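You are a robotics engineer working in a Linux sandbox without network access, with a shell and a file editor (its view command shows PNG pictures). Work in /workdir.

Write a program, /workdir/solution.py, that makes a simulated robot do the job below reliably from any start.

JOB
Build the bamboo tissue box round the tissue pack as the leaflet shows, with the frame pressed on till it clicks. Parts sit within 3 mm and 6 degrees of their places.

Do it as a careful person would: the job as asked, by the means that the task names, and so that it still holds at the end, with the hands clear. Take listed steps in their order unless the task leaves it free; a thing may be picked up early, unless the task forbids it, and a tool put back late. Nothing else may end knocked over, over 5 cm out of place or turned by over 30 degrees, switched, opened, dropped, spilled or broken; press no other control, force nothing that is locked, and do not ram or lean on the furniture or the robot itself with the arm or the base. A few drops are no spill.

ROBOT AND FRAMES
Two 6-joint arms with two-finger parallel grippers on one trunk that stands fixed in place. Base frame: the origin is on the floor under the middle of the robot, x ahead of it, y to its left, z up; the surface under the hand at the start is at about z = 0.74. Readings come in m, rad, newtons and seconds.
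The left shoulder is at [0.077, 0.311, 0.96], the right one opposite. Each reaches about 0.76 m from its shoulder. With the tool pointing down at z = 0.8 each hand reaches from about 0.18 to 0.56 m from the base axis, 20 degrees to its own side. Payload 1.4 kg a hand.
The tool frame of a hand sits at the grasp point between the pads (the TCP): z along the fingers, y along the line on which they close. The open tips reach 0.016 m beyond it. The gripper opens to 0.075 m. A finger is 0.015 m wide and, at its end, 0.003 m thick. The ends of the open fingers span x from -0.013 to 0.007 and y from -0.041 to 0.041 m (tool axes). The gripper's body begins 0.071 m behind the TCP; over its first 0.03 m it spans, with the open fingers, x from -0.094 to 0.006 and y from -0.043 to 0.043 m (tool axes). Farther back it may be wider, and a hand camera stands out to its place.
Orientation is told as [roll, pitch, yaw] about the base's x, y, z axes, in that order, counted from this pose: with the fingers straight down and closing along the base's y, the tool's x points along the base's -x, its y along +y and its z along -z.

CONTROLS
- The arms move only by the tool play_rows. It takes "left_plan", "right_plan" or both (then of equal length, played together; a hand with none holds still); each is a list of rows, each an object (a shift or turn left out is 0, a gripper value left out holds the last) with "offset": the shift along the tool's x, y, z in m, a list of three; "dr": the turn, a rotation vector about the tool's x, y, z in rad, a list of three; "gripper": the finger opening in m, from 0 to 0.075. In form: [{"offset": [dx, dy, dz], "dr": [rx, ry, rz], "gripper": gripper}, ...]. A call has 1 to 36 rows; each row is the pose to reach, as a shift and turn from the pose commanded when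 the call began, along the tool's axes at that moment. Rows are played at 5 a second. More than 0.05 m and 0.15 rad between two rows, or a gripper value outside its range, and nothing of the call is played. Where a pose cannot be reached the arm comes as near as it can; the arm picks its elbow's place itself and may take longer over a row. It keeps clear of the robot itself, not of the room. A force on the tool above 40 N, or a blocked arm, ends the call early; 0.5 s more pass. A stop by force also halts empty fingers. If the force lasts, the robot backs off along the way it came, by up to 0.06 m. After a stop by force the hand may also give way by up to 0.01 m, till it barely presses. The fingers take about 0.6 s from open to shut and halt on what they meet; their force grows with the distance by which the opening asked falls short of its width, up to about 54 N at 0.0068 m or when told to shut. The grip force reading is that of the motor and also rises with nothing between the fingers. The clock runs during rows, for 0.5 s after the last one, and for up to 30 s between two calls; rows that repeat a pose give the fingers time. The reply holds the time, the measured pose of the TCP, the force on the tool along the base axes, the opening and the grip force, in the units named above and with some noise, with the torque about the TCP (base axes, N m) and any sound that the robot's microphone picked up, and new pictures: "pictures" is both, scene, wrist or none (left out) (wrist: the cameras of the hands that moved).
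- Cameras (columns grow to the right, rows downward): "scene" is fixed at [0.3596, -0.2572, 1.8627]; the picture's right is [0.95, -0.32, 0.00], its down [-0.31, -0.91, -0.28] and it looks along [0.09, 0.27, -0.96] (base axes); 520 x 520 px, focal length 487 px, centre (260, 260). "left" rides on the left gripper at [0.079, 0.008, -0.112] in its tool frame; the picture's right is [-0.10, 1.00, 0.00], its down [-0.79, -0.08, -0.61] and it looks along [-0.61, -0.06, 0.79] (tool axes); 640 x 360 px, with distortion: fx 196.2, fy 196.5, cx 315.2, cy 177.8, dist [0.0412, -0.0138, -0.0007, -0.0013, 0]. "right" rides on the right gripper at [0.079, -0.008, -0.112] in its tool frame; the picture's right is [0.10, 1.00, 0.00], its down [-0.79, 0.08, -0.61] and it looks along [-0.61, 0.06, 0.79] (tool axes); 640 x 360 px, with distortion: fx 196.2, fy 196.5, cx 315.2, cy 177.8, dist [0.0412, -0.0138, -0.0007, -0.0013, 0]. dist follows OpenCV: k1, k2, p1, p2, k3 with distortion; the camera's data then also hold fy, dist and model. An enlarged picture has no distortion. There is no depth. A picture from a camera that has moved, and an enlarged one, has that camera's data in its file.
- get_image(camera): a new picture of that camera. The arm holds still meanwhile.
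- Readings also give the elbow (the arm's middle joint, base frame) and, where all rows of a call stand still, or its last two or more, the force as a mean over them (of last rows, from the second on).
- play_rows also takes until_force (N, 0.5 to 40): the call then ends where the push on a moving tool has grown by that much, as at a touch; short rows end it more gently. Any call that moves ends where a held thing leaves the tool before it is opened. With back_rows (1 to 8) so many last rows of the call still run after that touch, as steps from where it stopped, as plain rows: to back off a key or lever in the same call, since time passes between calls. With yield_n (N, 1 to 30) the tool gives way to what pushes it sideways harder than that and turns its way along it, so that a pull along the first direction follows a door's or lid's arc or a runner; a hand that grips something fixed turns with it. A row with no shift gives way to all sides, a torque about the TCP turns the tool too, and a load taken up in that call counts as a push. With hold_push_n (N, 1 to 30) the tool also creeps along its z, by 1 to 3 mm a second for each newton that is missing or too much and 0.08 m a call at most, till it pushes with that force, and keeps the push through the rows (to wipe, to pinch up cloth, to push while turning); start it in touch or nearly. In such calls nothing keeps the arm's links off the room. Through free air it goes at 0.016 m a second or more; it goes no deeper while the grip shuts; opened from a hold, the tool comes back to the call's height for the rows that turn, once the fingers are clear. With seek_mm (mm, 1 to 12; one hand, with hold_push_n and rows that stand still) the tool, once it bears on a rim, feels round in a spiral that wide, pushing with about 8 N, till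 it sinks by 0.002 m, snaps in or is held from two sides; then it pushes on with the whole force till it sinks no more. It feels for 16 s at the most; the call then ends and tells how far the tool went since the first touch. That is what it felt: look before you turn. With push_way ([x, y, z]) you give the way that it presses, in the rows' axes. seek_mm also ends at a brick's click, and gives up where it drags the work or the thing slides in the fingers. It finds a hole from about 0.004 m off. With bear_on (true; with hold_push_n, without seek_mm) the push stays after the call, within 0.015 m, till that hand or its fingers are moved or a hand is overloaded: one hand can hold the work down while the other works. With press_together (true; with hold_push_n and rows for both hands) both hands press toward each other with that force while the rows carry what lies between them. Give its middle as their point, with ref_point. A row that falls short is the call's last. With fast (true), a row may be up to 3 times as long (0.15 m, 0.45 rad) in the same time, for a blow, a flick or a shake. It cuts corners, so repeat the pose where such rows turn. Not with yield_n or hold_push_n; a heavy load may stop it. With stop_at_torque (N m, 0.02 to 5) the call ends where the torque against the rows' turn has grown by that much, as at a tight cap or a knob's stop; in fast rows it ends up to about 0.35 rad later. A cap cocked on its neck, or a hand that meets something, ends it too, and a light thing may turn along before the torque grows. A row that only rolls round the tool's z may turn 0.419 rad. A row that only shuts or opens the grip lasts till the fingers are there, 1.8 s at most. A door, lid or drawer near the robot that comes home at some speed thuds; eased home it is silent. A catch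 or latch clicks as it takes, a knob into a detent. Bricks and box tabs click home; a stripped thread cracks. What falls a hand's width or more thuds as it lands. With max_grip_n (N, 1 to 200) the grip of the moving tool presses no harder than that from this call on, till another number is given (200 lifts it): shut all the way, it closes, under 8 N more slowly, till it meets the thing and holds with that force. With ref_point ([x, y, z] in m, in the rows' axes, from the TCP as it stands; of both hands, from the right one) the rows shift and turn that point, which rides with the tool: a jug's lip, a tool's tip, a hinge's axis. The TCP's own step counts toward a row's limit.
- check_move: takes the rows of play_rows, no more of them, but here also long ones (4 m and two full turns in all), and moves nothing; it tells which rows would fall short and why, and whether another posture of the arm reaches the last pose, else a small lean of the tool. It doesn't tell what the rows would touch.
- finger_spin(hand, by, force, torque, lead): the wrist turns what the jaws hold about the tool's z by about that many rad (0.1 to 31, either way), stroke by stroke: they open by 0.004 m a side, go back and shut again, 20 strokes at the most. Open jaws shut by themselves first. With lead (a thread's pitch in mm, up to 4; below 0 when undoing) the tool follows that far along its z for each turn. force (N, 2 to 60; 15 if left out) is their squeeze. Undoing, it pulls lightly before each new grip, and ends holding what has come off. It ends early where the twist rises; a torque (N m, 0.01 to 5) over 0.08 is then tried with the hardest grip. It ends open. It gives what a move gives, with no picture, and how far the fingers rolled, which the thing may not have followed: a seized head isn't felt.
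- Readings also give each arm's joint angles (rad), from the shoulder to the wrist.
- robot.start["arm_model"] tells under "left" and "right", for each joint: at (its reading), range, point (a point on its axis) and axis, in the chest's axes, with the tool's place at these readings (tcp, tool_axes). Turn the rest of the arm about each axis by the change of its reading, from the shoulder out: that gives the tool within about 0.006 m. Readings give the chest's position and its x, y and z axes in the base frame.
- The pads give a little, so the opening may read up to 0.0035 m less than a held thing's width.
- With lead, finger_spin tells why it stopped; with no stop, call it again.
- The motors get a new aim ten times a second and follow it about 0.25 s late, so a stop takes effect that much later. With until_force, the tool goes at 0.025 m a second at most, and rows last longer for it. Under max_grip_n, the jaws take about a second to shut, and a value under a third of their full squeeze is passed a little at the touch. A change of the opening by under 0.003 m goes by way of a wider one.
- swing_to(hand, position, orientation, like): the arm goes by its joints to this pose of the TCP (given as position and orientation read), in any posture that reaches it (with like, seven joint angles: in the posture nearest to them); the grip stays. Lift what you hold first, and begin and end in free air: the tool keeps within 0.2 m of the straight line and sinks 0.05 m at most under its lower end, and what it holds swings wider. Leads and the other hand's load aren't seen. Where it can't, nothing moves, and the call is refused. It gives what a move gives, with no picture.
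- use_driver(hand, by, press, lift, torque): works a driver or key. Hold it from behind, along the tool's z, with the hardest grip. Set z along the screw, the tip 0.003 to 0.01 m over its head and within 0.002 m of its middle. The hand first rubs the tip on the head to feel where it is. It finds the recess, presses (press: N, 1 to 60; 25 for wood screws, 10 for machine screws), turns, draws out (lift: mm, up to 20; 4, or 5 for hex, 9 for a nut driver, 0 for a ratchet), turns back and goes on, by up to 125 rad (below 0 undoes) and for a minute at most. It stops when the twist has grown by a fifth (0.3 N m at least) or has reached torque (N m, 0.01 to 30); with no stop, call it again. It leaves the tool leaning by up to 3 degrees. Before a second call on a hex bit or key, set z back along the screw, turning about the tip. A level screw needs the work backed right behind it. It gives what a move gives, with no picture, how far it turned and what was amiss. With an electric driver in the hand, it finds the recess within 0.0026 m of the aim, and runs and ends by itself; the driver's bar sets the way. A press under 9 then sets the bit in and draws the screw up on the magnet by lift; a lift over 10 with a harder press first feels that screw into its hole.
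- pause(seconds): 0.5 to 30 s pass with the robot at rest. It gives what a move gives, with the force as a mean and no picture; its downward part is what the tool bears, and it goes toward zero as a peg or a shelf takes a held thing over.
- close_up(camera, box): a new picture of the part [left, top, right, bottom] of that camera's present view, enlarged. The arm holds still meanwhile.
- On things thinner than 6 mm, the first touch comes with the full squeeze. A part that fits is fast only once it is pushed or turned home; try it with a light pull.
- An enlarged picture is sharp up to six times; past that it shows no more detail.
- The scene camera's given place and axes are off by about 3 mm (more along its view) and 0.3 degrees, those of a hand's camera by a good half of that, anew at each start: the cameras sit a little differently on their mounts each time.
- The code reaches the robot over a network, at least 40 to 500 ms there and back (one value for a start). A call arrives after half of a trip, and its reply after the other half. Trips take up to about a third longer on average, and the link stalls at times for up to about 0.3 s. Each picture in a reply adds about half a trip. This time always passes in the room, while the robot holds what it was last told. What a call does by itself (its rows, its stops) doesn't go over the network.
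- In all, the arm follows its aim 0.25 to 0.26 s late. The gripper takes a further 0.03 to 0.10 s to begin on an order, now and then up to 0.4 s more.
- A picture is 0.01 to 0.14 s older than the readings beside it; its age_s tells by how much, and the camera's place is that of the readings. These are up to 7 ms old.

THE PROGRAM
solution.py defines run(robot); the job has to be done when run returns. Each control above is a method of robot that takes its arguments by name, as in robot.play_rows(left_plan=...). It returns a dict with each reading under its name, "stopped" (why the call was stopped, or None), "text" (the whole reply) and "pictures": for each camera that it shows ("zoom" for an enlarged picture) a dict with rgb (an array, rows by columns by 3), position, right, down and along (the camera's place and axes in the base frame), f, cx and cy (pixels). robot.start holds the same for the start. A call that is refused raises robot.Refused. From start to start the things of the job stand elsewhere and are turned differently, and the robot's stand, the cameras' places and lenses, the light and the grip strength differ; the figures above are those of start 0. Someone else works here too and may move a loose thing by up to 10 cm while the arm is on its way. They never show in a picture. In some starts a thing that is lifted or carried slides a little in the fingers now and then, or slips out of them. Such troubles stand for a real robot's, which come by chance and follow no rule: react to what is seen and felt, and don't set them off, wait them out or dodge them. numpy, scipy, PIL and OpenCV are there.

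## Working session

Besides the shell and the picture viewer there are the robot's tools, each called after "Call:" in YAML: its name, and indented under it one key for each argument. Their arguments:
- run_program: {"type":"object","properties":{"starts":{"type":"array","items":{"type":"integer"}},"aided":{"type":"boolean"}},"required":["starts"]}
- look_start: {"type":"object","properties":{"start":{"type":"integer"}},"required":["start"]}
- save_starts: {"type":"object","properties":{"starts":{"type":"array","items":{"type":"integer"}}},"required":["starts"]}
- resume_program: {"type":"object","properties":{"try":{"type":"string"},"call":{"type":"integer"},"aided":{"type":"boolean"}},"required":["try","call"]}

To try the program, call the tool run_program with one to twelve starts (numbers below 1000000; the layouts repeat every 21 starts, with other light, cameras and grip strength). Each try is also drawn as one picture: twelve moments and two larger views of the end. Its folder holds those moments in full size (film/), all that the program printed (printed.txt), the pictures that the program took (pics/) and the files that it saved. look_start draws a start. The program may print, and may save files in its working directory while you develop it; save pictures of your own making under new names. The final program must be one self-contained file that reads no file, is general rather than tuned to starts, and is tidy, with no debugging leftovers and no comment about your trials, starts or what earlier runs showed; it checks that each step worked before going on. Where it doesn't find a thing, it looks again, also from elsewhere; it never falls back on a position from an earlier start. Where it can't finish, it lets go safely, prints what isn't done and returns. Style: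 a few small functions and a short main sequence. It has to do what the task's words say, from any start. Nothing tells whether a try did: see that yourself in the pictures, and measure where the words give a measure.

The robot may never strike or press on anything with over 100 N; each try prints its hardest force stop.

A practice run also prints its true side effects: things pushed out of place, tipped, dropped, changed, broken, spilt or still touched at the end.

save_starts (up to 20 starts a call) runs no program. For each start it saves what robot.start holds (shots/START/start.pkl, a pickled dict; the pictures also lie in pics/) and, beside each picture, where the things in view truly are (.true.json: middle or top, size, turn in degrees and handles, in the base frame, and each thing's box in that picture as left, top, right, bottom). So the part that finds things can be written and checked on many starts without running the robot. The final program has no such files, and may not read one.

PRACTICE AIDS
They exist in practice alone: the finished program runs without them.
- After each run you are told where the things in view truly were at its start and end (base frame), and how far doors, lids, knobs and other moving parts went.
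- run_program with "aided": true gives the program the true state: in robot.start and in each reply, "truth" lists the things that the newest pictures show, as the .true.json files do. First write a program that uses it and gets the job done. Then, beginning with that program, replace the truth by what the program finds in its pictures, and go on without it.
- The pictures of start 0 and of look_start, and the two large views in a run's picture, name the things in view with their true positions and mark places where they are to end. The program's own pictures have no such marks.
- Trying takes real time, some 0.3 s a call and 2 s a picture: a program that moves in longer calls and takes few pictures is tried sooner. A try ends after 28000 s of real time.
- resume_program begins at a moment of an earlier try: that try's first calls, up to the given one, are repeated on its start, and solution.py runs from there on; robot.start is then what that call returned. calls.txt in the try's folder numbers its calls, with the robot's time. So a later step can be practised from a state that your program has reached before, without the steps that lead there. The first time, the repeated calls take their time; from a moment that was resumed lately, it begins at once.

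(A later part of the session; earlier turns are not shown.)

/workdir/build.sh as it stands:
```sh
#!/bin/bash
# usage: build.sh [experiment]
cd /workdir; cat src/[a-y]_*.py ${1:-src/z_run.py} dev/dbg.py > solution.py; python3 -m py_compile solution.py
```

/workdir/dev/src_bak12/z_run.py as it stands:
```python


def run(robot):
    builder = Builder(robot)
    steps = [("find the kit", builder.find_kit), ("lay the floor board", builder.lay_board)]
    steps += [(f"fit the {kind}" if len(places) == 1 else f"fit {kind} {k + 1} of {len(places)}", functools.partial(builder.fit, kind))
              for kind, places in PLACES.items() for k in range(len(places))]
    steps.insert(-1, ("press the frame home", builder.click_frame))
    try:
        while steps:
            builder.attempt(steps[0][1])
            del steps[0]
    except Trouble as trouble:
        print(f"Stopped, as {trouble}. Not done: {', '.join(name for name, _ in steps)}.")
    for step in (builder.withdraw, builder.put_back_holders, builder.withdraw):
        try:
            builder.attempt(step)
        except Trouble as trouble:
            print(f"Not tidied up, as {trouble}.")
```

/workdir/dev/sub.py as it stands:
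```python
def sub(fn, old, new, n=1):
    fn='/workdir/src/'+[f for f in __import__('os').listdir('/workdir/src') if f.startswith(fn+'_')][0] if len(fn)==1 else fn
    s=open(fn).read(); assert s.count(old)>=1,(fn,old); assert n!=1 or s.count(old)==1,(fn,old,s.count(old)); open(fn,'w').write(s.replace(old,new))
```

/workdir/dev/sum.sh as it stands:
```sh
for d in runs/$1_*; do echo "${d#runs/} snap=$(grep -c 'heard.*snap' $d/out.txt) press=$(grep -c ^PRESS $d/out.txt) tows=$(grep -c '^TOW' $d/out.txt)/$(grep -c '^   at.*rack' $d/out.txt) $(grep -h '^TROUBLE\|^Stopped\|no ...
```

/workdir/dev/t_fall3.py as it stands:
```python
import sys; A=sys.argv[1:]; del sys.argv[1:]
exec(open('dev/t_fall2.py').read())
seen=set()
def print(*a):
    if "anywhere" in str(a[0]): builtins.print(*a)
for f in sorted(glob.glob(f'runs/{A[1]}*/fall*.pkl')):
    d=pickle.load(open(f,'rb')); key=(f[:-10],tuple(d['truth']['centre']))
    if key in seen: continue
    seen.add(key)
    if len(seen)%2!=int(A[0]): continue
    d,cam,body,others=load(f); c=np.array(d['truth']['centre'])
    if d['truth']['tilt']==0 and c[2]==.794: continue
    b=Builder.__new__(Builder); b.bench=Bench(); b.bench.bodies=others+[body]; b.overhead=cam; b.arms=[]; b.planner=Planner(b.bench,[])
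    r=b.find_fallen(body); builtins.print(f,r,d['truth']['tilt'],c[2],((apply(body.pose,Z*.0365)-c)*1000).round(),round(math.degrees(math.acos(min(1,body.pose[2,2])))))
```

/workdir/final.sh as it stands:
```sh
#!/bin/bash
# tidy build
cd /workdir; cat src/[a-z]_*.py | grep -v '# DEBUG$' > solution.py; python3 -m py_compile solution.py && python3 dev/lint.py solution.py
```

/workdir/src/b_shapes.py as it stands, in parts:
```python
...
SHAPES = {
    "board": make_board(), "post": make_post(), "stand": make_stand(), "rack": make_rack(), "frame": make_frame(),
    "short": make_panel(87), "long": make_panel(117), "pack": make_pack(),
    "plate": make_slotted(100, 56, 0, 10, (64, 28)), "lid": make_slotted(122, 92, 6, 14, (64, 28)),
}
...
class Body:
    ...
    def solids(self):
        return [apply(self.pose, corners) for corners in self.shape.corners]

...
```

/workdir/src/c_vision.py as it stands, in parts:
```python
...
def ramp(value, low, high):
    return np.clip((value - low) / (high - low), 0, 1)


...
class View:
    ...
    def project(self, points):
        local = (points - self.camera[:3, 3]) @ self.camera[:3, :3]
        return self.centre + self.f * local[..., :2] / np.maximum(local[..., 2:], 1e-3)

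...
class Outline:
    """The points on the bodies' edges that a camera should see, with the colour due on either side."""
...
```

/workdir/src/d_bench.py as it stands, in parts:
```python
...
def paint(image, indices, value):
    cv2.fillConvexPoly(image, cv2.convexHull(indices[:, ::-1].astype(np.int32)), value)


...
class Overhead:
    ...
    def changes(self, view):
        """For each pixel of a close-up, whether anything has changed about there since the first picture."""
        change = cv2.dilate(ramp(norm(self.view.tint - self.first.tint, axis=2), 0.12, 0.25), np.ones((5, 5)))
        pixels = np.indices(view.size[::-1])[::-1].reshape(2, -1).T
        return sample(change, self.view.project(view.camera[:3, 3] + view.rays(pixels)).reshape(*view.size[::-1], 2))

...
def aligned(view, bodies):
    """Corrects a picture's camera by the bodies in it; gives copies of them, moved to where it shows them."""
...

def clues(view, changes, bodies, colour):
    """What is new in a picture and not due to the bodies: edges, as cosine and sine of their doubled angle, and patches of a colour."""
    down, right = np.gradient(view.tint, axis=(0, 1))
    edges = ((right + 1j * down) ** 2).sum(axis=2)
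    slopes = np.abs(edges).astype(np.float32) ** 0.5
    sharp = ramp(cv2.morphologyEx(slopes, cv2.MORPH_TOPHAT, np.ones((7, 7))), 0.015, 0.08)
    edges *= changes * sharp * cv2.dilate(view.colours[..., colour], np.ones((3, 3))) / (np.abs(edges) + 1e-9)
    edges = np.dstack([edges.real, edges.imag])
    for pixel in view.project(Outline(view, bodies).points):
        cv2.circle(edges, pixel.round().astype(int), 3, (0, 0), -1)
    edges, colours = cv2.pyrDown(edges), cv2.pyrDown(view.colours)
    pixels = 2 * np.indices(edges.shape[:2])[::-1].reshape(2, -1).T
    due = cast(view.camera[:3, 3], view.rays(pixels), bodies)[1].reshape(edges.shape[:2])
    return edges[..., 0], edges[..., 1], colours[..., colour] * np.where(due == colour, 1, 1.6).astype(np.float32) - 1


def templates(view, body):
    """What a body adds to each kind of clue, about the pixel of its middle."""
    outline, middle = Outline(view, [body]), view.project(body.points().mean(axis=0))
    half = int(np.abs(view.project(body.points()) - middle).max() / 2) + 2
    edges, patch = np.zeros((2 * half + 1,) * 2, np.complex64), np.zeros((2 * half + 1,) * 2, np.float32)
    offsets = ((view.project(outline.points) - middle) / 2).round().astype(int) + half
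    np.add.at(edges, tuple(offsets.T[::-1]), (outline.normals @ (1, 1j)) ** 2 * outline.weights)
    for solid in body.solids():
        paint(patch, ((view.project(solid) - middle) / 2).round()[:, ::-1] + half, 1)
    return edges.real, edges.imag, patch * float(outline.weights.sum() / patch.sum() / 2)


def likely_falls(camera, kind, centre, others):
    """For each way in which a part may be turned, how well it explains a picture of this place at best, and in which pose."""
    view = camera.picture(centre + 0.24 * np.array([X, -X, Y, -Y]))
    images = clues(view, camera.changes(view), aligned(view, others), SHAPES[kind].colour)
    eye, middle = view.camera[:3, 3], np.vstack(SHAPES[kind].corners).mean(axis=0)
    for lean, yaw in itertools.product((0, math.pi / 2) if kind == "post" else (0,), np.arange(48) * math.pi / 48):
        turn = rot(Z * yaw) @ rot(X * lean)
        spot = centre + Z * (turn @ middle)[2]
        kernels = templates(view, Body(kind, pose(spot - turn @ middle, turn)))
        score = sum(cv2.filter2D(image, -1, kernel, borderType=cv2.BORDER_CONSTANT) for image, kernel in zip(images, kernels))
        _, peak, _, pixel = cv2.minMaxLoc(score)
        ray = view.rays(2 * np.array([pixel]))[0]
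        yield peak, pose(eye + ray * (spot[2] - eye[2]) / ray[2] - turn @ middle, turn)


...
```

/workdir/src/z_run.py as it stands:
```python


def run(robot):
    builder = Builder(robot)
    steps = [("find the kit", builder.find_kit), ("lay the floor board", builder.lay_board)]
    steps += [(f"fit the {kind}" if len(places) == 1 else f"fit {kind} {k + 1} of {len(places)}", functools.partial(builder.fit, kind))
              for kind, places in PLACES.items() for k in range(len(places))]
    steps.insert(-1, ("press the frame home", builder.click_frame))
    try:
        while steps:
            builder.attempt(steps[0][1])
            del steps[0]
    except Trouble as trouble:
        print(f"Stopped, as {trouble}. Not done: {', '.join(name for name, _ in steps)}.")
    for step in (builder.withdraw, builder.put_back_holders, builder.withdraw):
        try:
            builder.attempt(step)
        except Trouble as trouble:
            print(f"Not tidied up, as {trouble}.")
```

View /tmp/a.jpg

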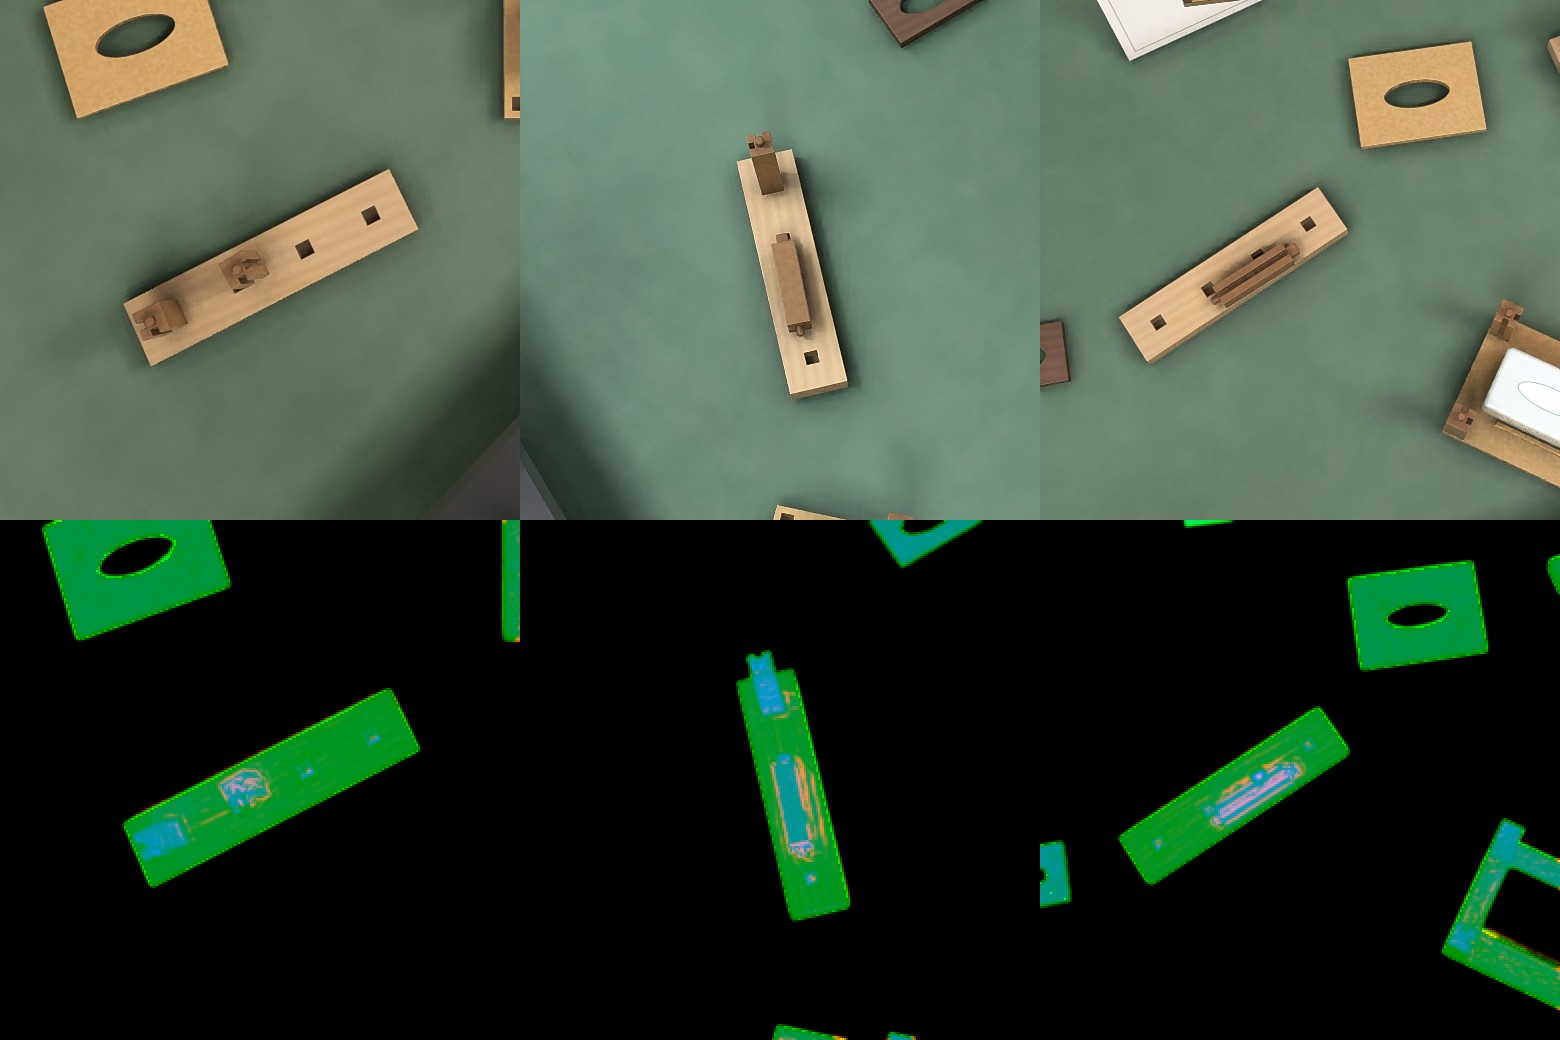

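```bash
cd /workdir && export OMP_NUM_THREADS=1 OPENBLAS_NUM_THREADS=1; python3 - <<'EOF'
exec(open('dev/sub.py').read())
s=open('src/d_bench.py').read()
i=s.index('def clues'); j=s.index('def templates')
s=s[:i]+'''def new_edges(view, changes, bodies, colour):
    """The sharp edges of a colour that are new in a picture and not due to the bodies, as cosine and sine of their doubled angle."""
    down, right = np.gradient(view.tint, axis=(0, 1))
    edges = ((right + 1j * down) ** 2).sum(axis=2)
    sharp = ramp(cv2.morphologyEx(np.abs(edges) ** 0.5, cv2.MORPH_TOPHAT, np.ones((7, 7))), 0.015, 0.08)
    edges *= changes * sharp * cv2.dilate(view.colours[..., colour], np.ones((3, 3))) / (np.abs(edges) + 1e-9)
    edges = np.dstack([edges.real, edges.imag])
    for pixel in view.project(Outline(view, bodies).points):
        cv2.circle(edges, pixel.round().astype(int), 3, (0, 0), -1)
    return edges


def new_patches(view, bodies, kind):
    """How much each pixel's colour speaks for a part of this kind besides the bodies; posts are redder than the other wood."""
    pixels, colour = np.indices(view.size[::-1])[::-1].reshape(2, -1).T, SHAPES[kind].colour
    due = np.zeros(view.size[::-1], np.float32)
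    for solid in (solid for body in bodies if body.shape.colour == colour for solid in body.solids()):
        paint(due, view.project(solid).round()[:, ::-1], 1)
    red = np.clip(12 * (view.tint[..., 0] - view.tint[..., 1] - 0.45), -0.5, 0.5) * (kind == "post")
    return view.colours[..., colour] * np.where(due, 1 + red, 1.6) - 1


'''+s[j:]
s=s.replace('''    pixels, colour = np.indices(view.size[::-1])[::-1].reshape(2, -1).T, SHAPES[kind].colour
    due = np.zeros(view.size[::-1], np.float32)
''','''    colour, due = SHAPES[kind].colour, np.zeros(view.size[::-1], np.uint8)
''')
s=s.replace('''    images = clues(view, camera.changes(view), aligned(view, others), SHAPES[kind].colour)
''','''    changes, others = camera.changes(view), aligned(view, others)
    images = cv2.split(cv2.pyrDown(np.dstack([new_edges(view, changes, others, SHAPES[kind].colour), new_patches(view, others, kind)])))
''')
s=s.replace('"""What a body adds to each kind of clue, about the pixel of its middle."""','"""The edges and the patch that a body adds to a picture of half size, about the pixel of its middle."""')
open('src/d_bench.py','w').write(s)
EOF
(for r in 035 036; do python3 dev/t_fall3.py 0 $r; done > /tmp/o1 2>&1 & for r in 035 036; do python3 dev/t_fall3.py 1 $r; done > /tmp/o2 2>&1; wait; cat /tmp/o1 /tmp/o2 | awk '/anywhere/{s=s" "$4; next} {print $0, "|", s; s=""}')
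```

```text
runs/035_start0/fall04.pkl True 0 0.786 [5. 2. 1.] 0 |  0.95
runs/035_start1/fall02.pkl False 109 0.761 [ 46. -10.  44.] 0 |  0.63 0.25 0.5 0.63 0.22 0.42
runs/035_start10/fall04.pkl True 90 0.75 [-6. -5.  0.] 90 |  0.88
runs/035_start11/fall04.pkl True 103 0.759 [ 3.  5. -9.] 90 |  0.94
runs/035_start2/fall04.pkl True 104 0.762 [  5.   3. -12.] 90 |  0.92
runs/035_start4/fall03.pkl True 0 0.786 [  0. -10.   1.] 0 |  0.9
runs/035_start5/fall01.pkl True 90 0.768 [3. 2. 0.] 90 |  0.82 0.4 0.38 0.13 0.33 0.26
runs/035_start6/fall05.pkl False 12 0.796 [-4.  4.  9.] 0 |  0.11 0.3 0.02 0.02 0.0 0.0
runs/035_start7/fall05.pkl True 90 0.75 [-5. -8.  0.] 90 |  0.92
runs/035_start9/fall03.pkl True 100 0.756 [-7.  3. -6.] 90 |  0.91
runs/036_start10/fall02.pkl True 90 0.75 [-6. -6.  0.] 90 |  0.89
runs/036_start12/fall02.pkl True 108 0.761 [  3.  -5. -11.] 90 |  0.78 0.77 0.61 0.34 0.66 0.53
runs/036_start12/fall04.pkl True 90 0.768 [ 9. -2.  0.] 90 |  0.43 0.75 0.4 0.39 0.47 0.3
runs/036_start13/fall04.pkl True 0 0.804 [-5. 10.  1.] 0 | 
runs/036_start14/fall02.pkl True 106 0.76 [3. 2. 0.] 90 |  0.97
runs/036_start15/fall01.pkl True 90 0.75 [ 5. -3.  0.] 90 |  0.86
runs/036_start16/fall03.pkl True 90 0.75 [1. 7. 0.] 90 |  0.88
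runs/036_start17/fall01.pkl True 90 0.75 [-3. -9.  0.] 90 |  0.8 0.56 0.58 0.02 0.57 0.34
runs/036_start17/fall03.pkl True 90 0.768 [-3. -8.  0.] 90 |  0.92
runs/036_start18/fall03.pkl True 90 0.768 [-2. -4.  0.] 90 |  0.87
runs/036_start19/fall01.pkl True 0 0.804 [-1.  2.  1.] 0 |  0.29 0.17 0.92
runs/036_start19/fall04.pkl True 90 0.75 [-1.  2.  0.] 90 |  0.84 0.27 0.0 0.0 0.84 0.07
runs/036_start20/fall04.pkl True 90 0.75 [-8. -0.  0.] 90 |  0.85
runs/036_start9/fall02.pkl True 10 0.796 [-11.  -2.  -0.] 11 | 
runs/035_start0/fall01.pkl True 90 0.75 [5. 4. 0.] 90 |  0.96
runs/035_start0/fall03.pkl True 90 0.75 [5. 3. 0.] 90 |  0.97
runs/035_start10/fall03.pkl True 0 0.786 [ -9. -12.   1.] 0 | 
runs/035_start2/fall03.pkl True 90 0.75 [6. 3. 0.] 90 |  0.82 0.28 0.82 0.28 0.36 0.82
runs/035_start2/fall05.pkl True 90 0.768 [5. 3. 0.] 90 |  0.88
runs/035_start3/fall02.pkl True 90 0.75 [3. 3. 0.] 90 |  0.86
runs/035_start4/fall02.pkl True 90 0.75 [ 0. -9.  0.] 90 |  0.7 0.34 0.35 0.35 0.0 0.36
runs/035_start4/fall06.pkl True 0 0.787 [-0. -9. -0.] 0 |  0.92
runs/035_start5/fall07.pkl True 90 0.768 [ 2.  2. -0.] 90 | 
runs/035_start6/fall03.pkl True 90 0.75 [-3. -5.  0.] 90 |  0.87
runs/035_start7/fall01.pkl True 100 0.756 [-2. -8. -6.] 90 |  0.92
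runs/035_start7/fall03.pkl True 98 0.755 [-4. -8. -5.] 90 |  0.95
runs/035_start8/fall04.pkl True 90 0.75 [ 3. -2.  0.] 90 |  0.94
runs/036_start10/fall01.pkl True 112 0.763 [ -6.  -5. -13.] 90 |  0.94
runs/036_start12/fall01.pkl True 90 0.75 [ 4. -5.  0.] 90 |  0.91
runs/036_start14/fall03.pkl True 90 0.75 [3. 1. 1.] 91 | 
runs/036_start14/fall05.pkl True 100 0.756 [ 4.  2. -6.] 90 |  0.96
runs/036_start16/fall02.pkl True 0 0.786 [2. 6. 1.] 0 |  0.9
runs/036_start16/fall04.pkl True 0 0.786 [1. 6. 1.] 0 |  0.89
runs/036_start18/fall04.pkl True 0 0.804 [6. 1. 0.] 0 | 
runs/036_start19/fall03.pkl True 90 0.75 [-140.  -65.    0.] 90 |  0.88
runs/036_start20/fall03.pkl True 0 0.804 [-4. -3.  1.] 0 | 
runs/036_start9/fall04.pkl True 0 0.804 [-8.  2.  1.] 0 |  0.86
```

```bash
cd /workdir && rm -rf dev/src_bak12 && cp -r src dev/src_bak12 && ./final.sh; ./build.sh && df -h . | tail -1
```

```text
2103 lines; longest 145 ; prints 3
/dev/vda        252G   18G   64G  22% /
```

Call:
run_program:
  starts: [312,313,314,315,316,317,318,319,320,321,322,323]

```text
start 312: the program ran to its end; ended at 902 s after 517 calls; force stops 0; side effects: none; picture: runs/038_start312/film.png
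truly, at the start (base frame, m): floor board middle [0.46, 0.102, 0.751], turned 74.0 degrees; grooved post middle [0.496, 0.41, 0.794], turned -87.0 degrees; grooved post middle [0.499, 0.355, 0.794], turned 3.0 degrees; grooved post middle [0.502, 0.3, 0.794], turned 3.0 degrees; grooved post middle [0.506, 0.245, 0.794], turned 93.0 degrees; short panel middle [0.452, -0.095, 0.783], turned -90.0 degrees; short panel middle [0.494, -0.095, 0.783], turned -90.0 degrees; long panel middle [0.536, -0.095, 0.783], turned -90.0 degrees; long panel middle [0.578, -0.095, 0.783], turned -90.0 degrees; tissue pack middle [0.683, 0.307, 0.765], turned -19.0 degrees; press plate middle [0.609, 0.494, 0.745], turned 78.0 degrees; slotted lid middle [0.664, 0.147, 0.747], turned 69.0 degrees; box frame middle [0.582, -0.296, 0.746], turned 143.0 degrees; post stand middle [0.501, 0.327, 0.749], turned -87.0 degrees; panel rack middle [0.515, -0.095, 0.75], turned -90.0 degrees
truly, at the end (base frame, m): floor board middle [0.299, 0.003, 0.751], turned 45.0 degrees; grooved post middle [0.288, -0.077, 0.792], turned -136.0 degrees; grooved post middle [0.379, 0.013, 0.792], turned -45.0 degrees; grooved post middle [0.31, 0.083, 0.792], turned 45.0 degrees; grooved post middle [0.219, -0.007, 0.792], turned 135.0 degrees; short panel middle [0.253, -0.041, 0.793], turned 134.0 degrees; short panel middle [0.344, 0.048, 0.793], turned 134.0 degrees; long panel middle [0.334, -0.032, 0.793], turned -136.0 degrees; long panel middle [0.264, 0.039, 0.793], turned -135.0 degrees; tissue pack middle [0.299, 0.003, 0.781], turned -135.0 degrees; press plate middle [0.299, 0.004, 0.811], turned -135.0 degrees; slotted lid middle [0.299, 0.004, 0.844], turned 45.0 degrees; box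 frame middle [0.299, 0.003, 0.837], turned -136.0 degrees

start 313: the program ran to its end; ended at 724 s after 454 calls; force stops 0; side effects: none; picture: runs/038_start313/film.png
truly, at the start (base frame, m): floor board middle [0.613, 0.123, 0.751], turned 107.0 degrees; grooved post middle [0.472, 0.428, 0.794], turned -87.0 degrees; grooved post middle [0.475, 0.373, 0.794], turned 3.0 degrees; grooved post middle [0.478, 0.318, 0.794], turned 3.0 degrees; grooved post middle [0.482, 0.263, 0.794], turned 93.0 degrees; short panel middle [0.47, -0.078, 0.783], turned -93.0 degrees; short panel middle [0.512, -0.08, 0.783], turned -93.0 degrees; long panel middle [0.554, -0.083, 0.783], turned -93.0 degrees; long panel middle [0.596, -0.085, 0.783], turned -93.0 degrees; tissue pack middle [0.455, 0.154, 0.765], turned -134.0 degrees; press plate middle [0.342, 0.485, 0.745], turned -37.0 degrees; slotted lid middle [0.631, 0.405, 0.747], turned 112.0 degrees; box frame middle [0.44, -0.299, 0.746], turned 38.0 degrees; post stand middle [0.477, 0.345, 0.749], turned -87.0 degrees; panel rack middle [0.533, -0.082, 0.75], turned -93.0 degrees
truly, at the end (base frame, m): floor board middle [0.301, 0.008, 0.751], turned 45.0 degrees; grooved post middle [0.312, 0.088, 0.792], turned 46.0 degrees; grooved post middle [0.292, -0.072, 0.792], turned -135.0 degrees; grooved post middle [0.381, 0.019, 0.792], turned -45.0 degrees; grooved post middle [0.222, -0.004, 0.792], turned 134.0 degrees; short panel middle [0.347, 0.053, 0.793], turned -44.0 degrees; short panel middle [0.257, -0.038, 0.793], turned -44.0 degrees; long panel middle [0.337, -0.027, 0.793], turned -134.0 degrees; long panel middle [0.267, 0.042, 0.793], turned -135.0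 degrees; tissue pack middle [0.301, 0.008, 0.781], turned 45.0 degrees; press plate middle [0.302, 0.008, 0.811], turned -135.0 degrees; slotted lid middle [0.301, 0.008, 0.844], turned 45.0 degrees; box frame middle [0.301, 0.008, 0.837], turned 45.0 degrees

start 314: the program ran to its end; ended at 884 s after 500 calls; force stops 0; side effects: none; picture: runs/038_start314/film.png
truly, at the start (base frame, m): floor board middle [0.555, 0.115, 0.751], turned 175.0 degrees; grooved post middle [0.414, 0.321, 0.794], turned -97.0 degrees; grooved post middle [0.407, 0.266, 0.794], turned -7.0 degrees; grooved post middle [0.4, 0.212, 0.794], turned -7.0 degrees; grooved post middle [0.393, 0.157, 0.794], turned 83.0 degrees; short panel middle [0.464, -0.118, 0.783], turned -95.0 degrees; short panel middle [0.506, -0.122, 0.783], turned -95.0 degrees; long panel middle [0.548, -0.125, 0.783], turned -95.0 degrees; long panel middle [0.59, -0.129, 0.783], turned -95.0 degrees; tissue pack middle [0.694, -0.008, 0.765], turned -1.0 degrees; press plate middle [0.591, 0.352, 0.745], turned -179.0 degrees; slotted lid middle [0.761, 0.178, 0.747], turned -89.0 degrees; box frame middle [0.477, -0.349, 0.746], turned 21.0 degrees; post stand middle [0.403, 0.239, 0.749], turned -97.0 degrees; panel rack middle [0.527, -0.124, 0.75], turned -95.0 degrees
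truly, at the end (base frame, m): floor board middle [0.305, 0.001, 0.751], turned -135.0 degrees; grooved post middle [0.225, -0.009, 0.792], turned 135.0 degrees; grooved post middle [0.315, 0.082, 0.792], turned 45.0 degrees; grooved post middle [0.385, 0.012, 0.792], turned -45.0 degrees; grooved post middle [0.294, -0.078, 0.792], turned -135.0 degrees; short panel middle [0.26, -0.044, 0.793], turned 135.0 degrees; short panel middle [0.349, 0.047, 0.793], turned 136.0 degrees; long panel middle [0.34, -0.032, 0.793], turned -135.0 degrees; long panel middle [0.27, 0.037, 0.793], turned -135.0 degrees; tissue pack middle [0.305, 0.002, 0.781], turned 45.0 degrees; press plate middle [0.304, 0.001, 0.811], turned -135.0 degrees; slotted lid middle [0.304, 0.002, 0.844], turned -135.0 degrees; box frame middle [0.305, 0.001, 0.837], turned 45.0 degrees

start 315: the program ran to its end; ended at 902 s after 459 calls; force stops 0; side effects: none; picture: runs/038_start315/film.png
truly, at the start (base frame, m): floor board middle [0.537, 0.045, 0.751], turned 155.0 degrees; grooved post middle [0.408, 0.348, 0.794], turned -77.0 degrees; grooved post middle [0.421, 0.294, 0.794], turned 13.0 degrees; grooved post middle [0.434, 0.241, 0.794], turned 13.0 degrees; grooved post middle [0.446, 0.187, 0.794], turned 103.0 degrees; short panel middle [0.464, -0.153, 0.783], turned -115.0 degrees; short panel middle [0.503, -0.17, 0.783], turned -115.0 degrees; long panel middle [0.541, -0.188, 0.783], turned -115.0 degrees; long panel middle [0.579, -0.205, 0.783], turned -115.0 degrees; tissue pack middle [0.717, 0.124, 0.765], turned 113.0 degrees; press plate middle [0.554, 0.342, 0.745], turned -4.0 degrees; slotted lid middle [0.758, -0.108, 0.747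], turned 142.0 degrees; box frame middle [0.564, -0.369, 0.746], turned 174.0 degrees; post stand middle [0.427, 0.268, 0.749], turned -77.0 degrees
truly, at the end (base frame, m): floor board middle [0.297, 0.002, 0.751], turned 45.0 degrees; grooved post middle [0.287, -0.077, 0.792], turned -135.0 degrees; grooved post middle [0.376, 0.014, 0.792], turned -45.0 degrees; grooved post middle [0.307, 0.083, 0.792], turned 45.0 degrees; grooved post middle [0.217, -0.009, 0.792], turned 136.0 degrees; short panel middle [0.252, -0.042, 0.793], turned 136.0 degrees; short panel middle [0.341, 0.048, 0.793], turned 135.0 degrees; long panel middle [0.332, -0.031, 0.793], turned -135.0 degrees; long panel middle [0.262, 0.038, 0.793], turned -134.0 degrees; tissue pack middle [0.297, 0.003, 0.781], turned 46.0 degrees; press plate middle [0.297, 0.002, 0.811], turned 45.0 degrees; slotted lid middle [0.297, 0.002, 0.844], turned -135.0 degrees; box frame middle [0.297, 0.002, 0.837], turned -134.0 degrees

start 316: the program ran to its end; ended at 544 s after 251 calls; force stops 0; side effects: none; picture: runs/038_start316/film.png
truly, at the start (base frame, m): floor board middle [0.604, -0.033, 0.751], turned 111.0 degrees; grooved post middle [0.478, 0.292, 0.794], turned -102.0 degrees; grooved post middle [0.466, 0.238, 0.794], turned -12.0 degrees; grooved post middle [0.455, 0.184, 0.794], turned -12.0 degrees; grooved post middle [0.443, 0.13, 0.794], turned 78.0 degrees; short panel middle [0.412, -0.225, 0.783], turned -88.0 degrees; short panel middle [0.454, -0.224, 0.783], turned -88.0 degrees; long panel middle [0.496, -0.222, 0.783], turned -88.0 degrees; long panel middle [0.538, -0.22, 0.783], turned -88.0 degrees; tissue pack middle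 [0.737, -0.093, 0.765], turned 89.0 degrees; press plate middle [0.749, 0.349, 0.745], turned -169.0 degrees; slotted lid middle [0.708, 0.226, 0.747], turned 93.0 degrees; box frame middle [0.583, -0.405, 0.746], turned -85.0 degrees; post stand middle [0.461, 0.211, 0.749], turned -102.0 degrees; panel rack middle [0.475, -0.223, 0.75], turned -88.0 degrees
truly, at the end (base frame, m): floor board middle [0.295, 0.004, 0.751], turned -135.0 degrees; grooved post middle [0.478, 0.292, 0.794], turned -102.0 degrees; grooved post middle [0.467, 0.238, 0.794], turned -12.0 degrees; grooved post middle [0.455, 0.184, 0.794], turned -12.0 degrees; grooved post middle [0.443, 0.13, 0.794], turned 78.0 degrees; short panel middle [0.412, -0.225, 0.783], turned -88.0 degrees; short panel middle [0.454, -0.224, 0.783], turned -88.0 degrees; long panel middle [0.496, -0.222, 0.783], turned -88.0 degrees; long panel middle [0.538, -0.22, 0.783], turned -88.0 degrees; tissue pack middle [0.734, -0.01, 0.765], turned 92.0 degrees; press plate middle [0.749, 0.349, 0.745], turned -169.0 degrees; slotted lid middle [0.708, 0.226, 0.747], turned 93.0 degrees; box frame middle [0.583, -0.405, 0.746], turned -85.0 degrees

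start 317: the program ran to its end; ended at 966 s after 500 calls; force stops 0; side effects: none; picture: runs/038_start317/film.png
truly, at the start (base frame, m): floor board middle [0.474, -0.057, 0.751], turned 163.0 degrees; grooved post middle [0.599, 0.261, 0.794], turned -126.0 degrees; grooved post middle [0.567, 0.217, 0.794], turned -36.0 degrees; grooved post middle [0.534, 0.172, 0.794], turned -36.0 degrees; grooved post middle [0.502, 0.127, 0.794], turned 54.0 degrees; short panel middle [0.401, -0.255, 0.783], turned -76.0 degrees; short panel middle [0.441, -0.245, 0.783], turned -76.0 degrees; long panel middle [0.482, -0.235, 0.783], turned -76.0 degrees; long panel middle [0.523, -0.225, 0.783], turned -76.0 degrees; tissue pack middle [0.678, -0.143, 0.765], turned 47.0 degrees; press plate middle [0.711, 0.251, 0.745], turned 101.0 degrees; slotted lid middle [0.759, 0.066, 0.747], turned -88.0 degrees; box frame middle [0.575, -0.442, 0.746], turned -40.0 degrees; panel rack middle [0.462, -0.24, 0.75], turned -76.0 degrees; post stand middle [0.55, 0.194, 0.749], turned -126.0 degrees
truly, at the end (base frame, m): floor board middle [0.296, -0.005, 0.751], turned -135.0 degrees; grooved post middle [0.216, -0.016, 0.792], turned 135.0 degrees; grooved post middle [0.307, 0.075, 0.792], turned 45.0 degrees; grooved post middle [0.376, 0.006, 0.792], turned -45.0 degrees; grooved post middle [0.286, -0.085, 0.792], turned -136.0 degrees; short panel middle [0.252, -0.05, 0.793], turned 136.0 degrees; short panel middle [0.342, 0.041, 0.793], turned 135.0 degrees; long panel middle [0.331, -0.039, 0.793], turned 46.0 degrees; long panel middle [0.262, 0.03, 0.793], turned 45.0 degrees; tissue pack middle [0.296, -0.005, 0.781], turned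 46.0 degrees; press plate middle [0.296, -0.005, 0.811], turned -134.0 degrees; slotted lid middle [0.295, -0.005, 0.844], turned 45.0 degrees; box frame middle [0.296, -0.005, 0.837], turned 45.0 degrees

start 318: the program ran to its end; ended at 972 s after 484 calls; force stops 0; side effects: none; picture: runs/038_start318/film.png
truly, at the start (base frame, m): floor board middle [0.401, 0.035, 0.751], turned 2.0 degrees; grooved post middle [0.443, 0.337, 0.794], turned -124.0 degrees; grooved post middle [0.413, 0.291, 0.794], turned -34.0 degrees; grooved post middle [0.382, 0.245, 0.794], turned -34.0 degrees; grooved post middle [0.352, 0.199, 0.794], turned 56.0 degrees; short panel middle [0.476, -0.187, 0.783], turned -98.0 degrees; short panel middle [0.517, -0.193, 0.783], turned -98.0 degrees; long panel middle [0.559, -0.199, 0.783], turned -98.0 degrees; long panel middle [0.6, -0.205, 0.783], turned -98.0 degrees; tissue pack middle [0.615, 0.457, 0.765], turned 98.0 degrees; press plate middle [0.586, 0.324, 0.745], turned 4.0 degrees; slotted lid middle [0.694, 0.028, 0.747], turned -40.0 degrees; box frame middle [0.527, -0.429, 0.746], turned 5.0 degrees; post stand middle [0.397, 0.268, 0.749], turned -124.0 degrees
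truly, at the end (base frame, m): floor board middle [0.305, 0.0, 0.751], turned 45.0 degrees; grooved post middle [0.316, 0.08, 0.792], turned 45.0 degrees; grooved post middle [0.385, 0.011, 0.792], turned -45.0 degrees; grooved post middle [0.295, -0.08, 0.792], turned -135.0 degrees; short panel middle [0.26, -0.045, 0.793], turned 135.0 degrees; short panel middle [0.351, 0.045, 0.793], turned 135.0 degrees; long panel middle [0.34, -0.034, 0.793], turned -134.0 degrees; long panel middle [0.271, 0.035, 0.793], turned -135.0 degrees; tissue pack middle [0.305, 0.0, 0.781], turned -135.0 degrees; press plate middle [0.304, 0.0, 0.811], turned 45.0 degrees; slotted lid middle [0.305, 0.0, 0.844], turned 45.0 degrees; box frame middle [0.305, 0.0, 0.837], turned 45.0 degrees

start 319: the program ran to its end; ended at 997 s after 568 calls; force stops 0; side effects: none; picture: runs/038_start319/film.png
truly, at the start (base frame, m): floor board middle [0.432, 0.122, 0.751], turned -53.0 degrees; grooved post middle [0.524, 0.434, 0.794], turned -84.0 degrees; grooved post middle [0.53, 0.38, 0.794], turned 6.0 degrees; grooved post middle [0.536, 0.325, 0.794], turned 6.0 degrees; grooved post middle [0.542, 0.27, 0.794], turned 96.0 degrees; short panel middle [0.558, -0.085, 0.783], turned -115.0 degrees; short panel middle [0.596, -0.103, 0.783], turned -115.0 degrees; long panel middle [0.634, -0.121, 0.783], turned -115.0 degrees; long panel middle [0.672, -0.139, 0.783], turned -115.0 degrees; tissue pack middle [0.394, 0.316, 0.765], turned -4.0 degrees; press plate middle [0.71, 0.482, 0.745], turned 139.0 degrees; slotted lid middle [0.631, 0.074, 0.747], turned -107.0 degrees; box frame middle [0.504, -0.316, 0.746], turned -98.0 degrees;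 post stand middle [0.533, 0.352, 0.749], turned -84.0 degrees
truly, at the end (base frame, m): floor board middle [0.3, 0.001, 0.751], turned 45.0 degrees; grooved post middle [0.289, -0.079, 0.792], turned -134.0 degrees; grooved post middle [0.38, 0.012, 0.792], turned -46.0 degrees; grooved post middle [0.22, -0.009, 0.792], turned 135.0 degrees; grooved post middle [0.311, 0.081, 0.792], turned 45.0 degrees; short panel middle [0.253, -0.044, 0.793], turned -45.0 degrees; short panel middle [0.346, 0.047, 0.793], turned -45.0 degrees; long panel middle [0.334, -0.033, 0.793], turned -135.0 degrees; long panel middle [0.265, 0.036, 0.793], turned -135.0 degrees; tissue pack middle [0.301, 0.0, 0.781], turned 45.0 degrees; press plate middle [0.299, -0.001, 0.811], turned -135.0 degrees; slotted lid middle [0.3, 0.001, 0.844], turned -135.0 degrees; box frame middle [0.3, 0.001, 0.837], turned -135.0 degrees

start 320: the program ran to its end; ended at 810 s after 492 calls; force stops 0; side effects: none; picture: runs/038_start320/film.png
truly, at the start (base frame, m): floor board middle [0.478, 0.133, 0.751], turned -118.0 degrees; grooved post middle [0.356, 0.436, 0.794], turned -65.0 degrees; grooved post middle [0.379, 0.386, 0.794], turned 25.0 degrees; grooved post middle [0.403, 0.336, 0.794], turned 25.0 degrees; grooved post middle [0.426, 0.286, 0.794], turned 115.0 degrees; short panel middle [0.515, -0.116, 0.783], turned -81.0 degrees; short panel middle [0.556, -0.11, 0.783], turned -81.0 degrees; long panel middle [0.598, -0.103, 0.783], turned -81.0 degrees; long panel middle [0.639, -0.097, 0.783], turned -81.0 degrees; tissue pack middle [0.634, 0.312, 0.765], turned -115.0 degrees; press plate middle [0.527, 0.406, 0.745], turned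 -102.0 degrees; slotted lid middle [0.664, 0.164, 0.747], turned 84.0 degrees; box frame middle [0.546, -0.289, 0.746], turned 7.0 degrees; post stand middle [0.391, 0.361, 0.749], turned -65.0 degrees; panel rack middle [0.577, -0.106, 0.75], turned -81.0 degrees
truly, at the end (base frame, m): floor board middle [0.302, -0.004, 0.751], turned -135.0 degrees; grooved post middle [0.291, -0.083, 0.792], turned -135.0 degrees; grooved post middle [0.382, 0.007, 0.792], turned -45.0 degrees; grooved post middle [0.313, 0.076, 0.792], turned 46.0 degrees; grooved post middle [0.222, -0.014, 0.792], turned 134.0 degrees; short panel middle [0.257, -0.049, 0.793], turned -45.0 degrees; short panel middle [0.348, 0.042, 0.793], turned 135.0 degrees; long panel middle [0.336, -0.037, 0.793], turned 45.0 degrees; tissue pack middle [0.303, -0.003, 0.781], turned -135.0 degrees; press plate middle [0.301, -0.004, 0.811], turned -135.0 degrees; slotted lid middle [0.301, -0.003, 0.844], turned 45.0 degrees; box frame middle [0.302, -0.004, 0.837], turned 45.0 degrees

start 321: the program ran to its end; ended at 701 s after 429 calls; force stops 0; side effects: none; picture: runs/038_start321/film.png
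truly, at the start (base frame, m): floor board middle [0.368, -0.034, 0.751], turned -152.0 degrees; grooved post middle [0.444, 0.27, 0.794], turned -103.0 degrees; grooved post middle [0.431, 0.217, 0.794], turned -13.0 degrees; grooved post middle [0.419, 0.163, 0.794], turned -13.0 degrees; grooved post middle [0.406, 0.11, 0.794], turned 77.0 degrees; short panel middle [0.412, -0.275, 0.783], turned -76.0 degrees; short panel middle [0.453, -0.265, 0.783], turned -76.0 degrees; long panel middle [0.493, -0.255, 0.783], turned -76.0 degrees; long panel middle [0.534, -0.245, 0.783], turned -76.0 degrees; tissue pack middle [0.645, 0.097, 0.765], turned 43.0 degrees; press plate middle [0.604, 0.245, 0.745], turned -12.0 degrees; slotted lid middle [0.623, -0.041, 0.747], turned -22.0 degrees; box frame middle [0.423, -0.499, 0.746], turned -74.0 degrees; post stand middle [0.425, 0.19, 0.749], turned -103.0 degrees; panel rack middle [0.473, -0.26, 0.75], turned -76.0 degrees
truly, at the end (base frame, m): floor board middle [0.303, 0.003, 0.751], turned -135.0 degrees; grooved post middle [0.224, -0.008, 0.792], turned 134.0 degrees; grooved post middle [0.314, 0.083, 0.792], turned 45.0 degrees; grooved post middle [0.383, 0.014, 0.792], turned -45.0 degrees; grooved post middle [0.293, -0.076, 0.792], turned -135.0 degrees; short panel middle [0.258, -0.042, 0.793], turned 135.0 degrees; short panel middle [0.349, 0.049, 0.793], turned 136.0 degrees; long panel middle [0.339, -0.031, 0.793], turned 45.0 degrees; long panel middle [0.269, 0.038, 0.793], turned 45.0 degrees; tissue pack middle [0.303, 0.004, 0.781], turned 45.0 degrees; press plate middle [0.303, 0.003, 0.811], turned 45.0 degrees; slotted lid middle [0.304, 0.004, 0.844], turned 46.0 degrees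; box frame middle [0.303, 0.003, 0.837], turned 46.0 degrees

start 322: the program ran to its end; ended at 1020 s after 503 calls; force stops 0; side effects: none; picture: runs/038_start322/film.png
truly, at the start (base frame, m): floor board middle [0.396, 0.004, 0.751], turned -155.0 degrees; grooved post middle [0.444, 0.332, 0.794], turned -75.0 degrees; grooved post middle [0.458, 0.279, 0.794], turned 15.0 degrees; grooved post middle [0.473, 0.226, 0.794], turned 15.0 degrees; grooved post middle [0.487, 0.173, 0.794], turned 105.0 degrees; short panel middle [0.457, -0.237, 0.783], turned -70.0 degrees; short panel middle [0.496, -0.222, 0.783], turned -70.0 degrees; long panel middle [0.536, -0.208, 0.783], turned -70.0 degrees; long panel middle [0.575, -0.193, 0.783], turned -70.0 degrees; tissue pack middle [0.604, -0.031, 0.765], turned 96.0 degrees; press plate middle [0.72, 0.333, 0.745], turned -80.0 degrees; slotted lid middle [0.755, 0.088, 0.747], turned -57.0 degrees; box frame middle [0.753, -0.174, 0.746], turned 88.0 degrees; post stand middle [0.466, 0.252, 0.749], turned -75.0 degrees
truly, at the end (base frame, m): floor board middle [0.302, 0.006, 0.751], turned -135.0 degrees; grooved post middle [0.292, -0.074, 0.792], turned -135.0 degrees; grooved post middle [0.382, 0.017, 0.792], turned -46.0 degrees; grooved post middle [0.313, 0.086, 0.792], turned 45.0 degrees; grooved post middle [0.223, -0.005, 0.792], turned 135.0 degrees; short panel middle [0.257, -0.039, 0.793], turned 135.0 degrees; short panel middle [0.348, 0.052, 0.793], turned 135.0 degrees; long panel middle [0.337, -0.028, 0.793], turned -135.0 degrees; long panel middle [0.268, 0.041, 0.793], turned -135.0 degrees; tissue pack middle [0.302, 0.007, 0.781],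 turned -135.0 degrees; press plate middle [0.303, 0.006, 0.811], turned 45.0 degrees; slotted lid middle [0.302, 0.007, 0.844], turned -135.0 degrees; box frame middle [0.302, 0.006, 0.837], turned -135.0 degrees

start 323: the program ran to its end; ended at 1036 s after 476 calls; force stops 0; side effects: none; picture: runs/038_start323/film.png
truly, at the start (base frame, m): floor board middle [0.734, 0.101, 0.751], turned 27.0 degrees; grooved post middle [0.496, 0.303, 0.794], turned -97.0 degrees; grooved post middle [0.489, 0.248, 0.794], turned -7.0 degrees; grooved post middle [0.483, 0.194, 0.794], turned -7.0 degrees; grooved post middle [0.476, 0.139, 0.794], turned 83.0 degrees; short panel middle [0.492, -0.158, 0.783], turned -110.0 degrees; short panel middle [0.531, -0.172, 0.783], turned -110.0 degrees; long panel middle [0.571, -0.186, 0.783], turned -110.0 degrees; long panel middle [0.61, -0.201, 0.783], turned -110.0 degrees; tissue pack middle [0.576, 0.363, 0.765], turned -95.0 degrees; press plate middle [0.374, -0.01, 0.745], turned 161.0 degrees; slotted lid middle [0.751, -0.166, 0.747], turned -26.0 degrees; box frame middle [0.45, -0.389, 0.746], turned -109.0 degrees; post stand middle [0.486, 0.221, 0.749], turned -97.0 degrees; panel rack middle [0.551, -0.179, 0.75], turned -110.0 degrees
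truly, at the end (base frame, m): floor board middle [0.3, 0.002, 0.751], turned -135.0 degrees; grooved post middle [0.22, -0.008, 0.792], turned 135.0 degrees; grooved post middle [0.289, -0.078, 0.792], turned -135.0 degrees; grooved post middle [0.311, 0.082, 0.792], turned 45.0 degrees; short panel middle [0.346, 0.047, 0.793], turned -45.0 degrees; short panel middle [0.254, -0.043, 0.793], turned -46.0 degrees; long panel middle [0.265, 0.037, 0.793], turned -135.0 degrees; long panel middle [0.335, -0.033, 0.793], turned -135.0 degrees; tissue pack middle [0.298, 0.002, 0.781], turned 45.0 degrees; press plate middle [0.298, 0.002, 0.811], turned -136.0 degrees; slotted lid middle [0.3, 0.002, 0.844], turned 45.0 degrees; box frame middle [0.3, 0.002, 0.837], turned -135.0 degrees
```

```bash
cd /workdir && bash dev/sum.sh 038 | cut -c1-420
```

```text
038_start312 snap=1 press=0 tows=2/5  1 the frame slipped out; 1 the lid slipped out;
038_start313 snap=1 press=0 tows=2/3 
038_start314 snap=1 press=0 tows=1/1  1 the lid slipped out;
038_start315 snap=1 press=0 tows=0/0 
038_start316 snap=0 press=0 tows=0/0  1 the board slipped out; 1 the board is not where it was; 1 the board slipped out; 4 the pack is not where it was; 1 as the pack is not where it was. Not done: fit the ;
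038_start317 snap=1 press=0 tows=0/0 
038_start318 snap=1 press=0 tows=2/4 
038_start319 snap=1 press=0 tows=3/5  1 the pack slipped out; 1 the lid slipped out;
038_start320 snap=1 press=0 tows=4/5  1 the lid slipped out;
038_start321 snap=1 press=0 tows=0/0 
038_start322 snap=1 press=0 tows=2/2 
038_start323 snap=1 press=0 tows=0/0  1 the board is not where it was; 1 the plate is not where it was;
```

```bash
cd /workdir && awk '/===== pack/,0' runs/038_start316/out.txt | grep -v '^    #\|^still' | cut -c1-240 | head -70
```

```text
===== pack
PLAN pack None None
PULL right [-52.    90.07   0.  ] 0.92
  look029 r tool [-1.7  1.8 -1.4  0.2 -0.2  0.1] | pack 0.96/55 [ 0.6 -0.4  0.   0.  -0.  -0.1]
  look030 r tool [ 0.9 -0.8 -2.6 -0.2 -0.4 -0.1] | pack 0.92/64 [-0.7  0.1  0.  -0.   0.  -0.1]
   at [ 0.1  0.1  0.1 -0.4 -0.   0.1] pack 0.1 0
  look031 r tool [-0.8 -0.1 -1.5 -0.2  0.3  0.1] | pack 0.75/57 [35.9  1.3 -0.  -0.  -0.  -5.8]
PLAN pack None None
PULL right [-24.33  90.8    0.  ] 0.8
  look032 r tool [ 0.1  1.7 -0.5  0.2  0.3  0. ] | pack 0.96/56 [-0.1 -0.9 -0.   0.   0.   0.1]
  look033 r tool [-0.5  0.7  0.9 -0.2 -0.   0. ] | pack 0.95/75 [ 0.4 -0.4 -0.   0.   0.   0.1]
   at [-0.3  0.4 -0.6 -0.3 -0.2  0.1] pack -0.5 0
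  look034 r tool [-0.2  0.1 -0.3 -0.   0.2  0.1] | pack 0.34/61 [ 12.9  -4.1   0.   -0.    0.  -18.9]
TROUBLE the pack is not where it was
search pack [0.7  0.35 0.46] [0.97]
SURVEY missing [] []
===== pack
PLAN pack None None
PULL left [-54.5 -94.4   0. ] 0.92
  look035 l tool [ 0.5 -1.  -1.1  0.1 -0.1 -0.1] | pack 0.93/50 [ 0.4 -0.1  0.   0.   0.  -0.2]
   wide pack 0.74 0.66 -0.6 [-0.  -1.3  0.5 -0.  -2.7  2. ]
  look036 l tool [ 0.5  0.2  0.3  0.1 -0.  -0.1] | pack 0.74/17 [ 0.5 -0.3  0.   0.  -0.   0. ]
   at [ 0.2  0.9 -0.6  0.1 -0.1 -0.1] pack -0.6 0
  look037 l tool [-0.5 -0.2 -0.3 -0.1  0.  -0. ] | pack 0.42/30 [31.5 12.4  0.  -0.   0.  -1.2]
TROUBLE the pack is not where it was
search pack [0.69 0.35 0.46] [0.97]
SURVEY missing [] []
===== pack
PLAN pack None None
PULL right [-26.92 100.46   0.  ] 0.8
  look038 r tool [-0.5 -0.6  1.3  0.1 -0.4 -0. ] | pack 0.96/53 [ 0.3  0.4 -0.   0.   0.   0.1]
  look039 r tool [ 1.2 -0.9 -0.7  0.1 -0.3 -0.1] | pack 0.95/72 [-0.9  0.6 -0.  -0.   0.   0. ]
   at [-0.7  0.3 -1.1 -0.3  0.3  0.1] pack -1.2 0
  look040 r tool [-0.5  0.1  0.1 -0.1  0.   0.1] | pack 0.40/58 [ 34.6  -5.5   0.    0.   -0.  -18.1]
TROUBLE the pack is not where it was
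search pack [0.69 0.35 0.46] [0.97]
SURVEY missing [] []
===== pack
PLAN pack None None
PULL left [-54.5 -94.4   0. ] 0.8
  look041 l tool [-0.2 -0.2  0.1  0.   0.1 -0. ] | pack 0.92/42 [-0.1  0.3  0.   0.   0.  -0.1]
  look042 l tool [ 0.4  0.4  0.3  0.1  0.1 -0.1] | pack 0.81/19 [ 0.4 -0.6  0.   0.   0.   0.1]
   at [ 0.1  1.3 -0.2 -0.  -0.  -0. ] pack -0.4 0
  look043 l tool [ 0.1  0.   0.1 -0.  -0.   0. ] | pack 0.11/20 [-7.6 -0.7  0.   0.  -0.   3.1]
TROUBLE the pack is not where it was
Stopped, as the pack is not where it was. Not done: fit the pack, fit post 1 of 4, fit post 2 of 4, fit post 3 of 4, fit post 4 of 4, fit the plate, fit short 1 of 2, fit short 2 of 2, fit long 1 of 2, fit long 2 of 2, fit the frame, press 
real 545 cpu 121
```

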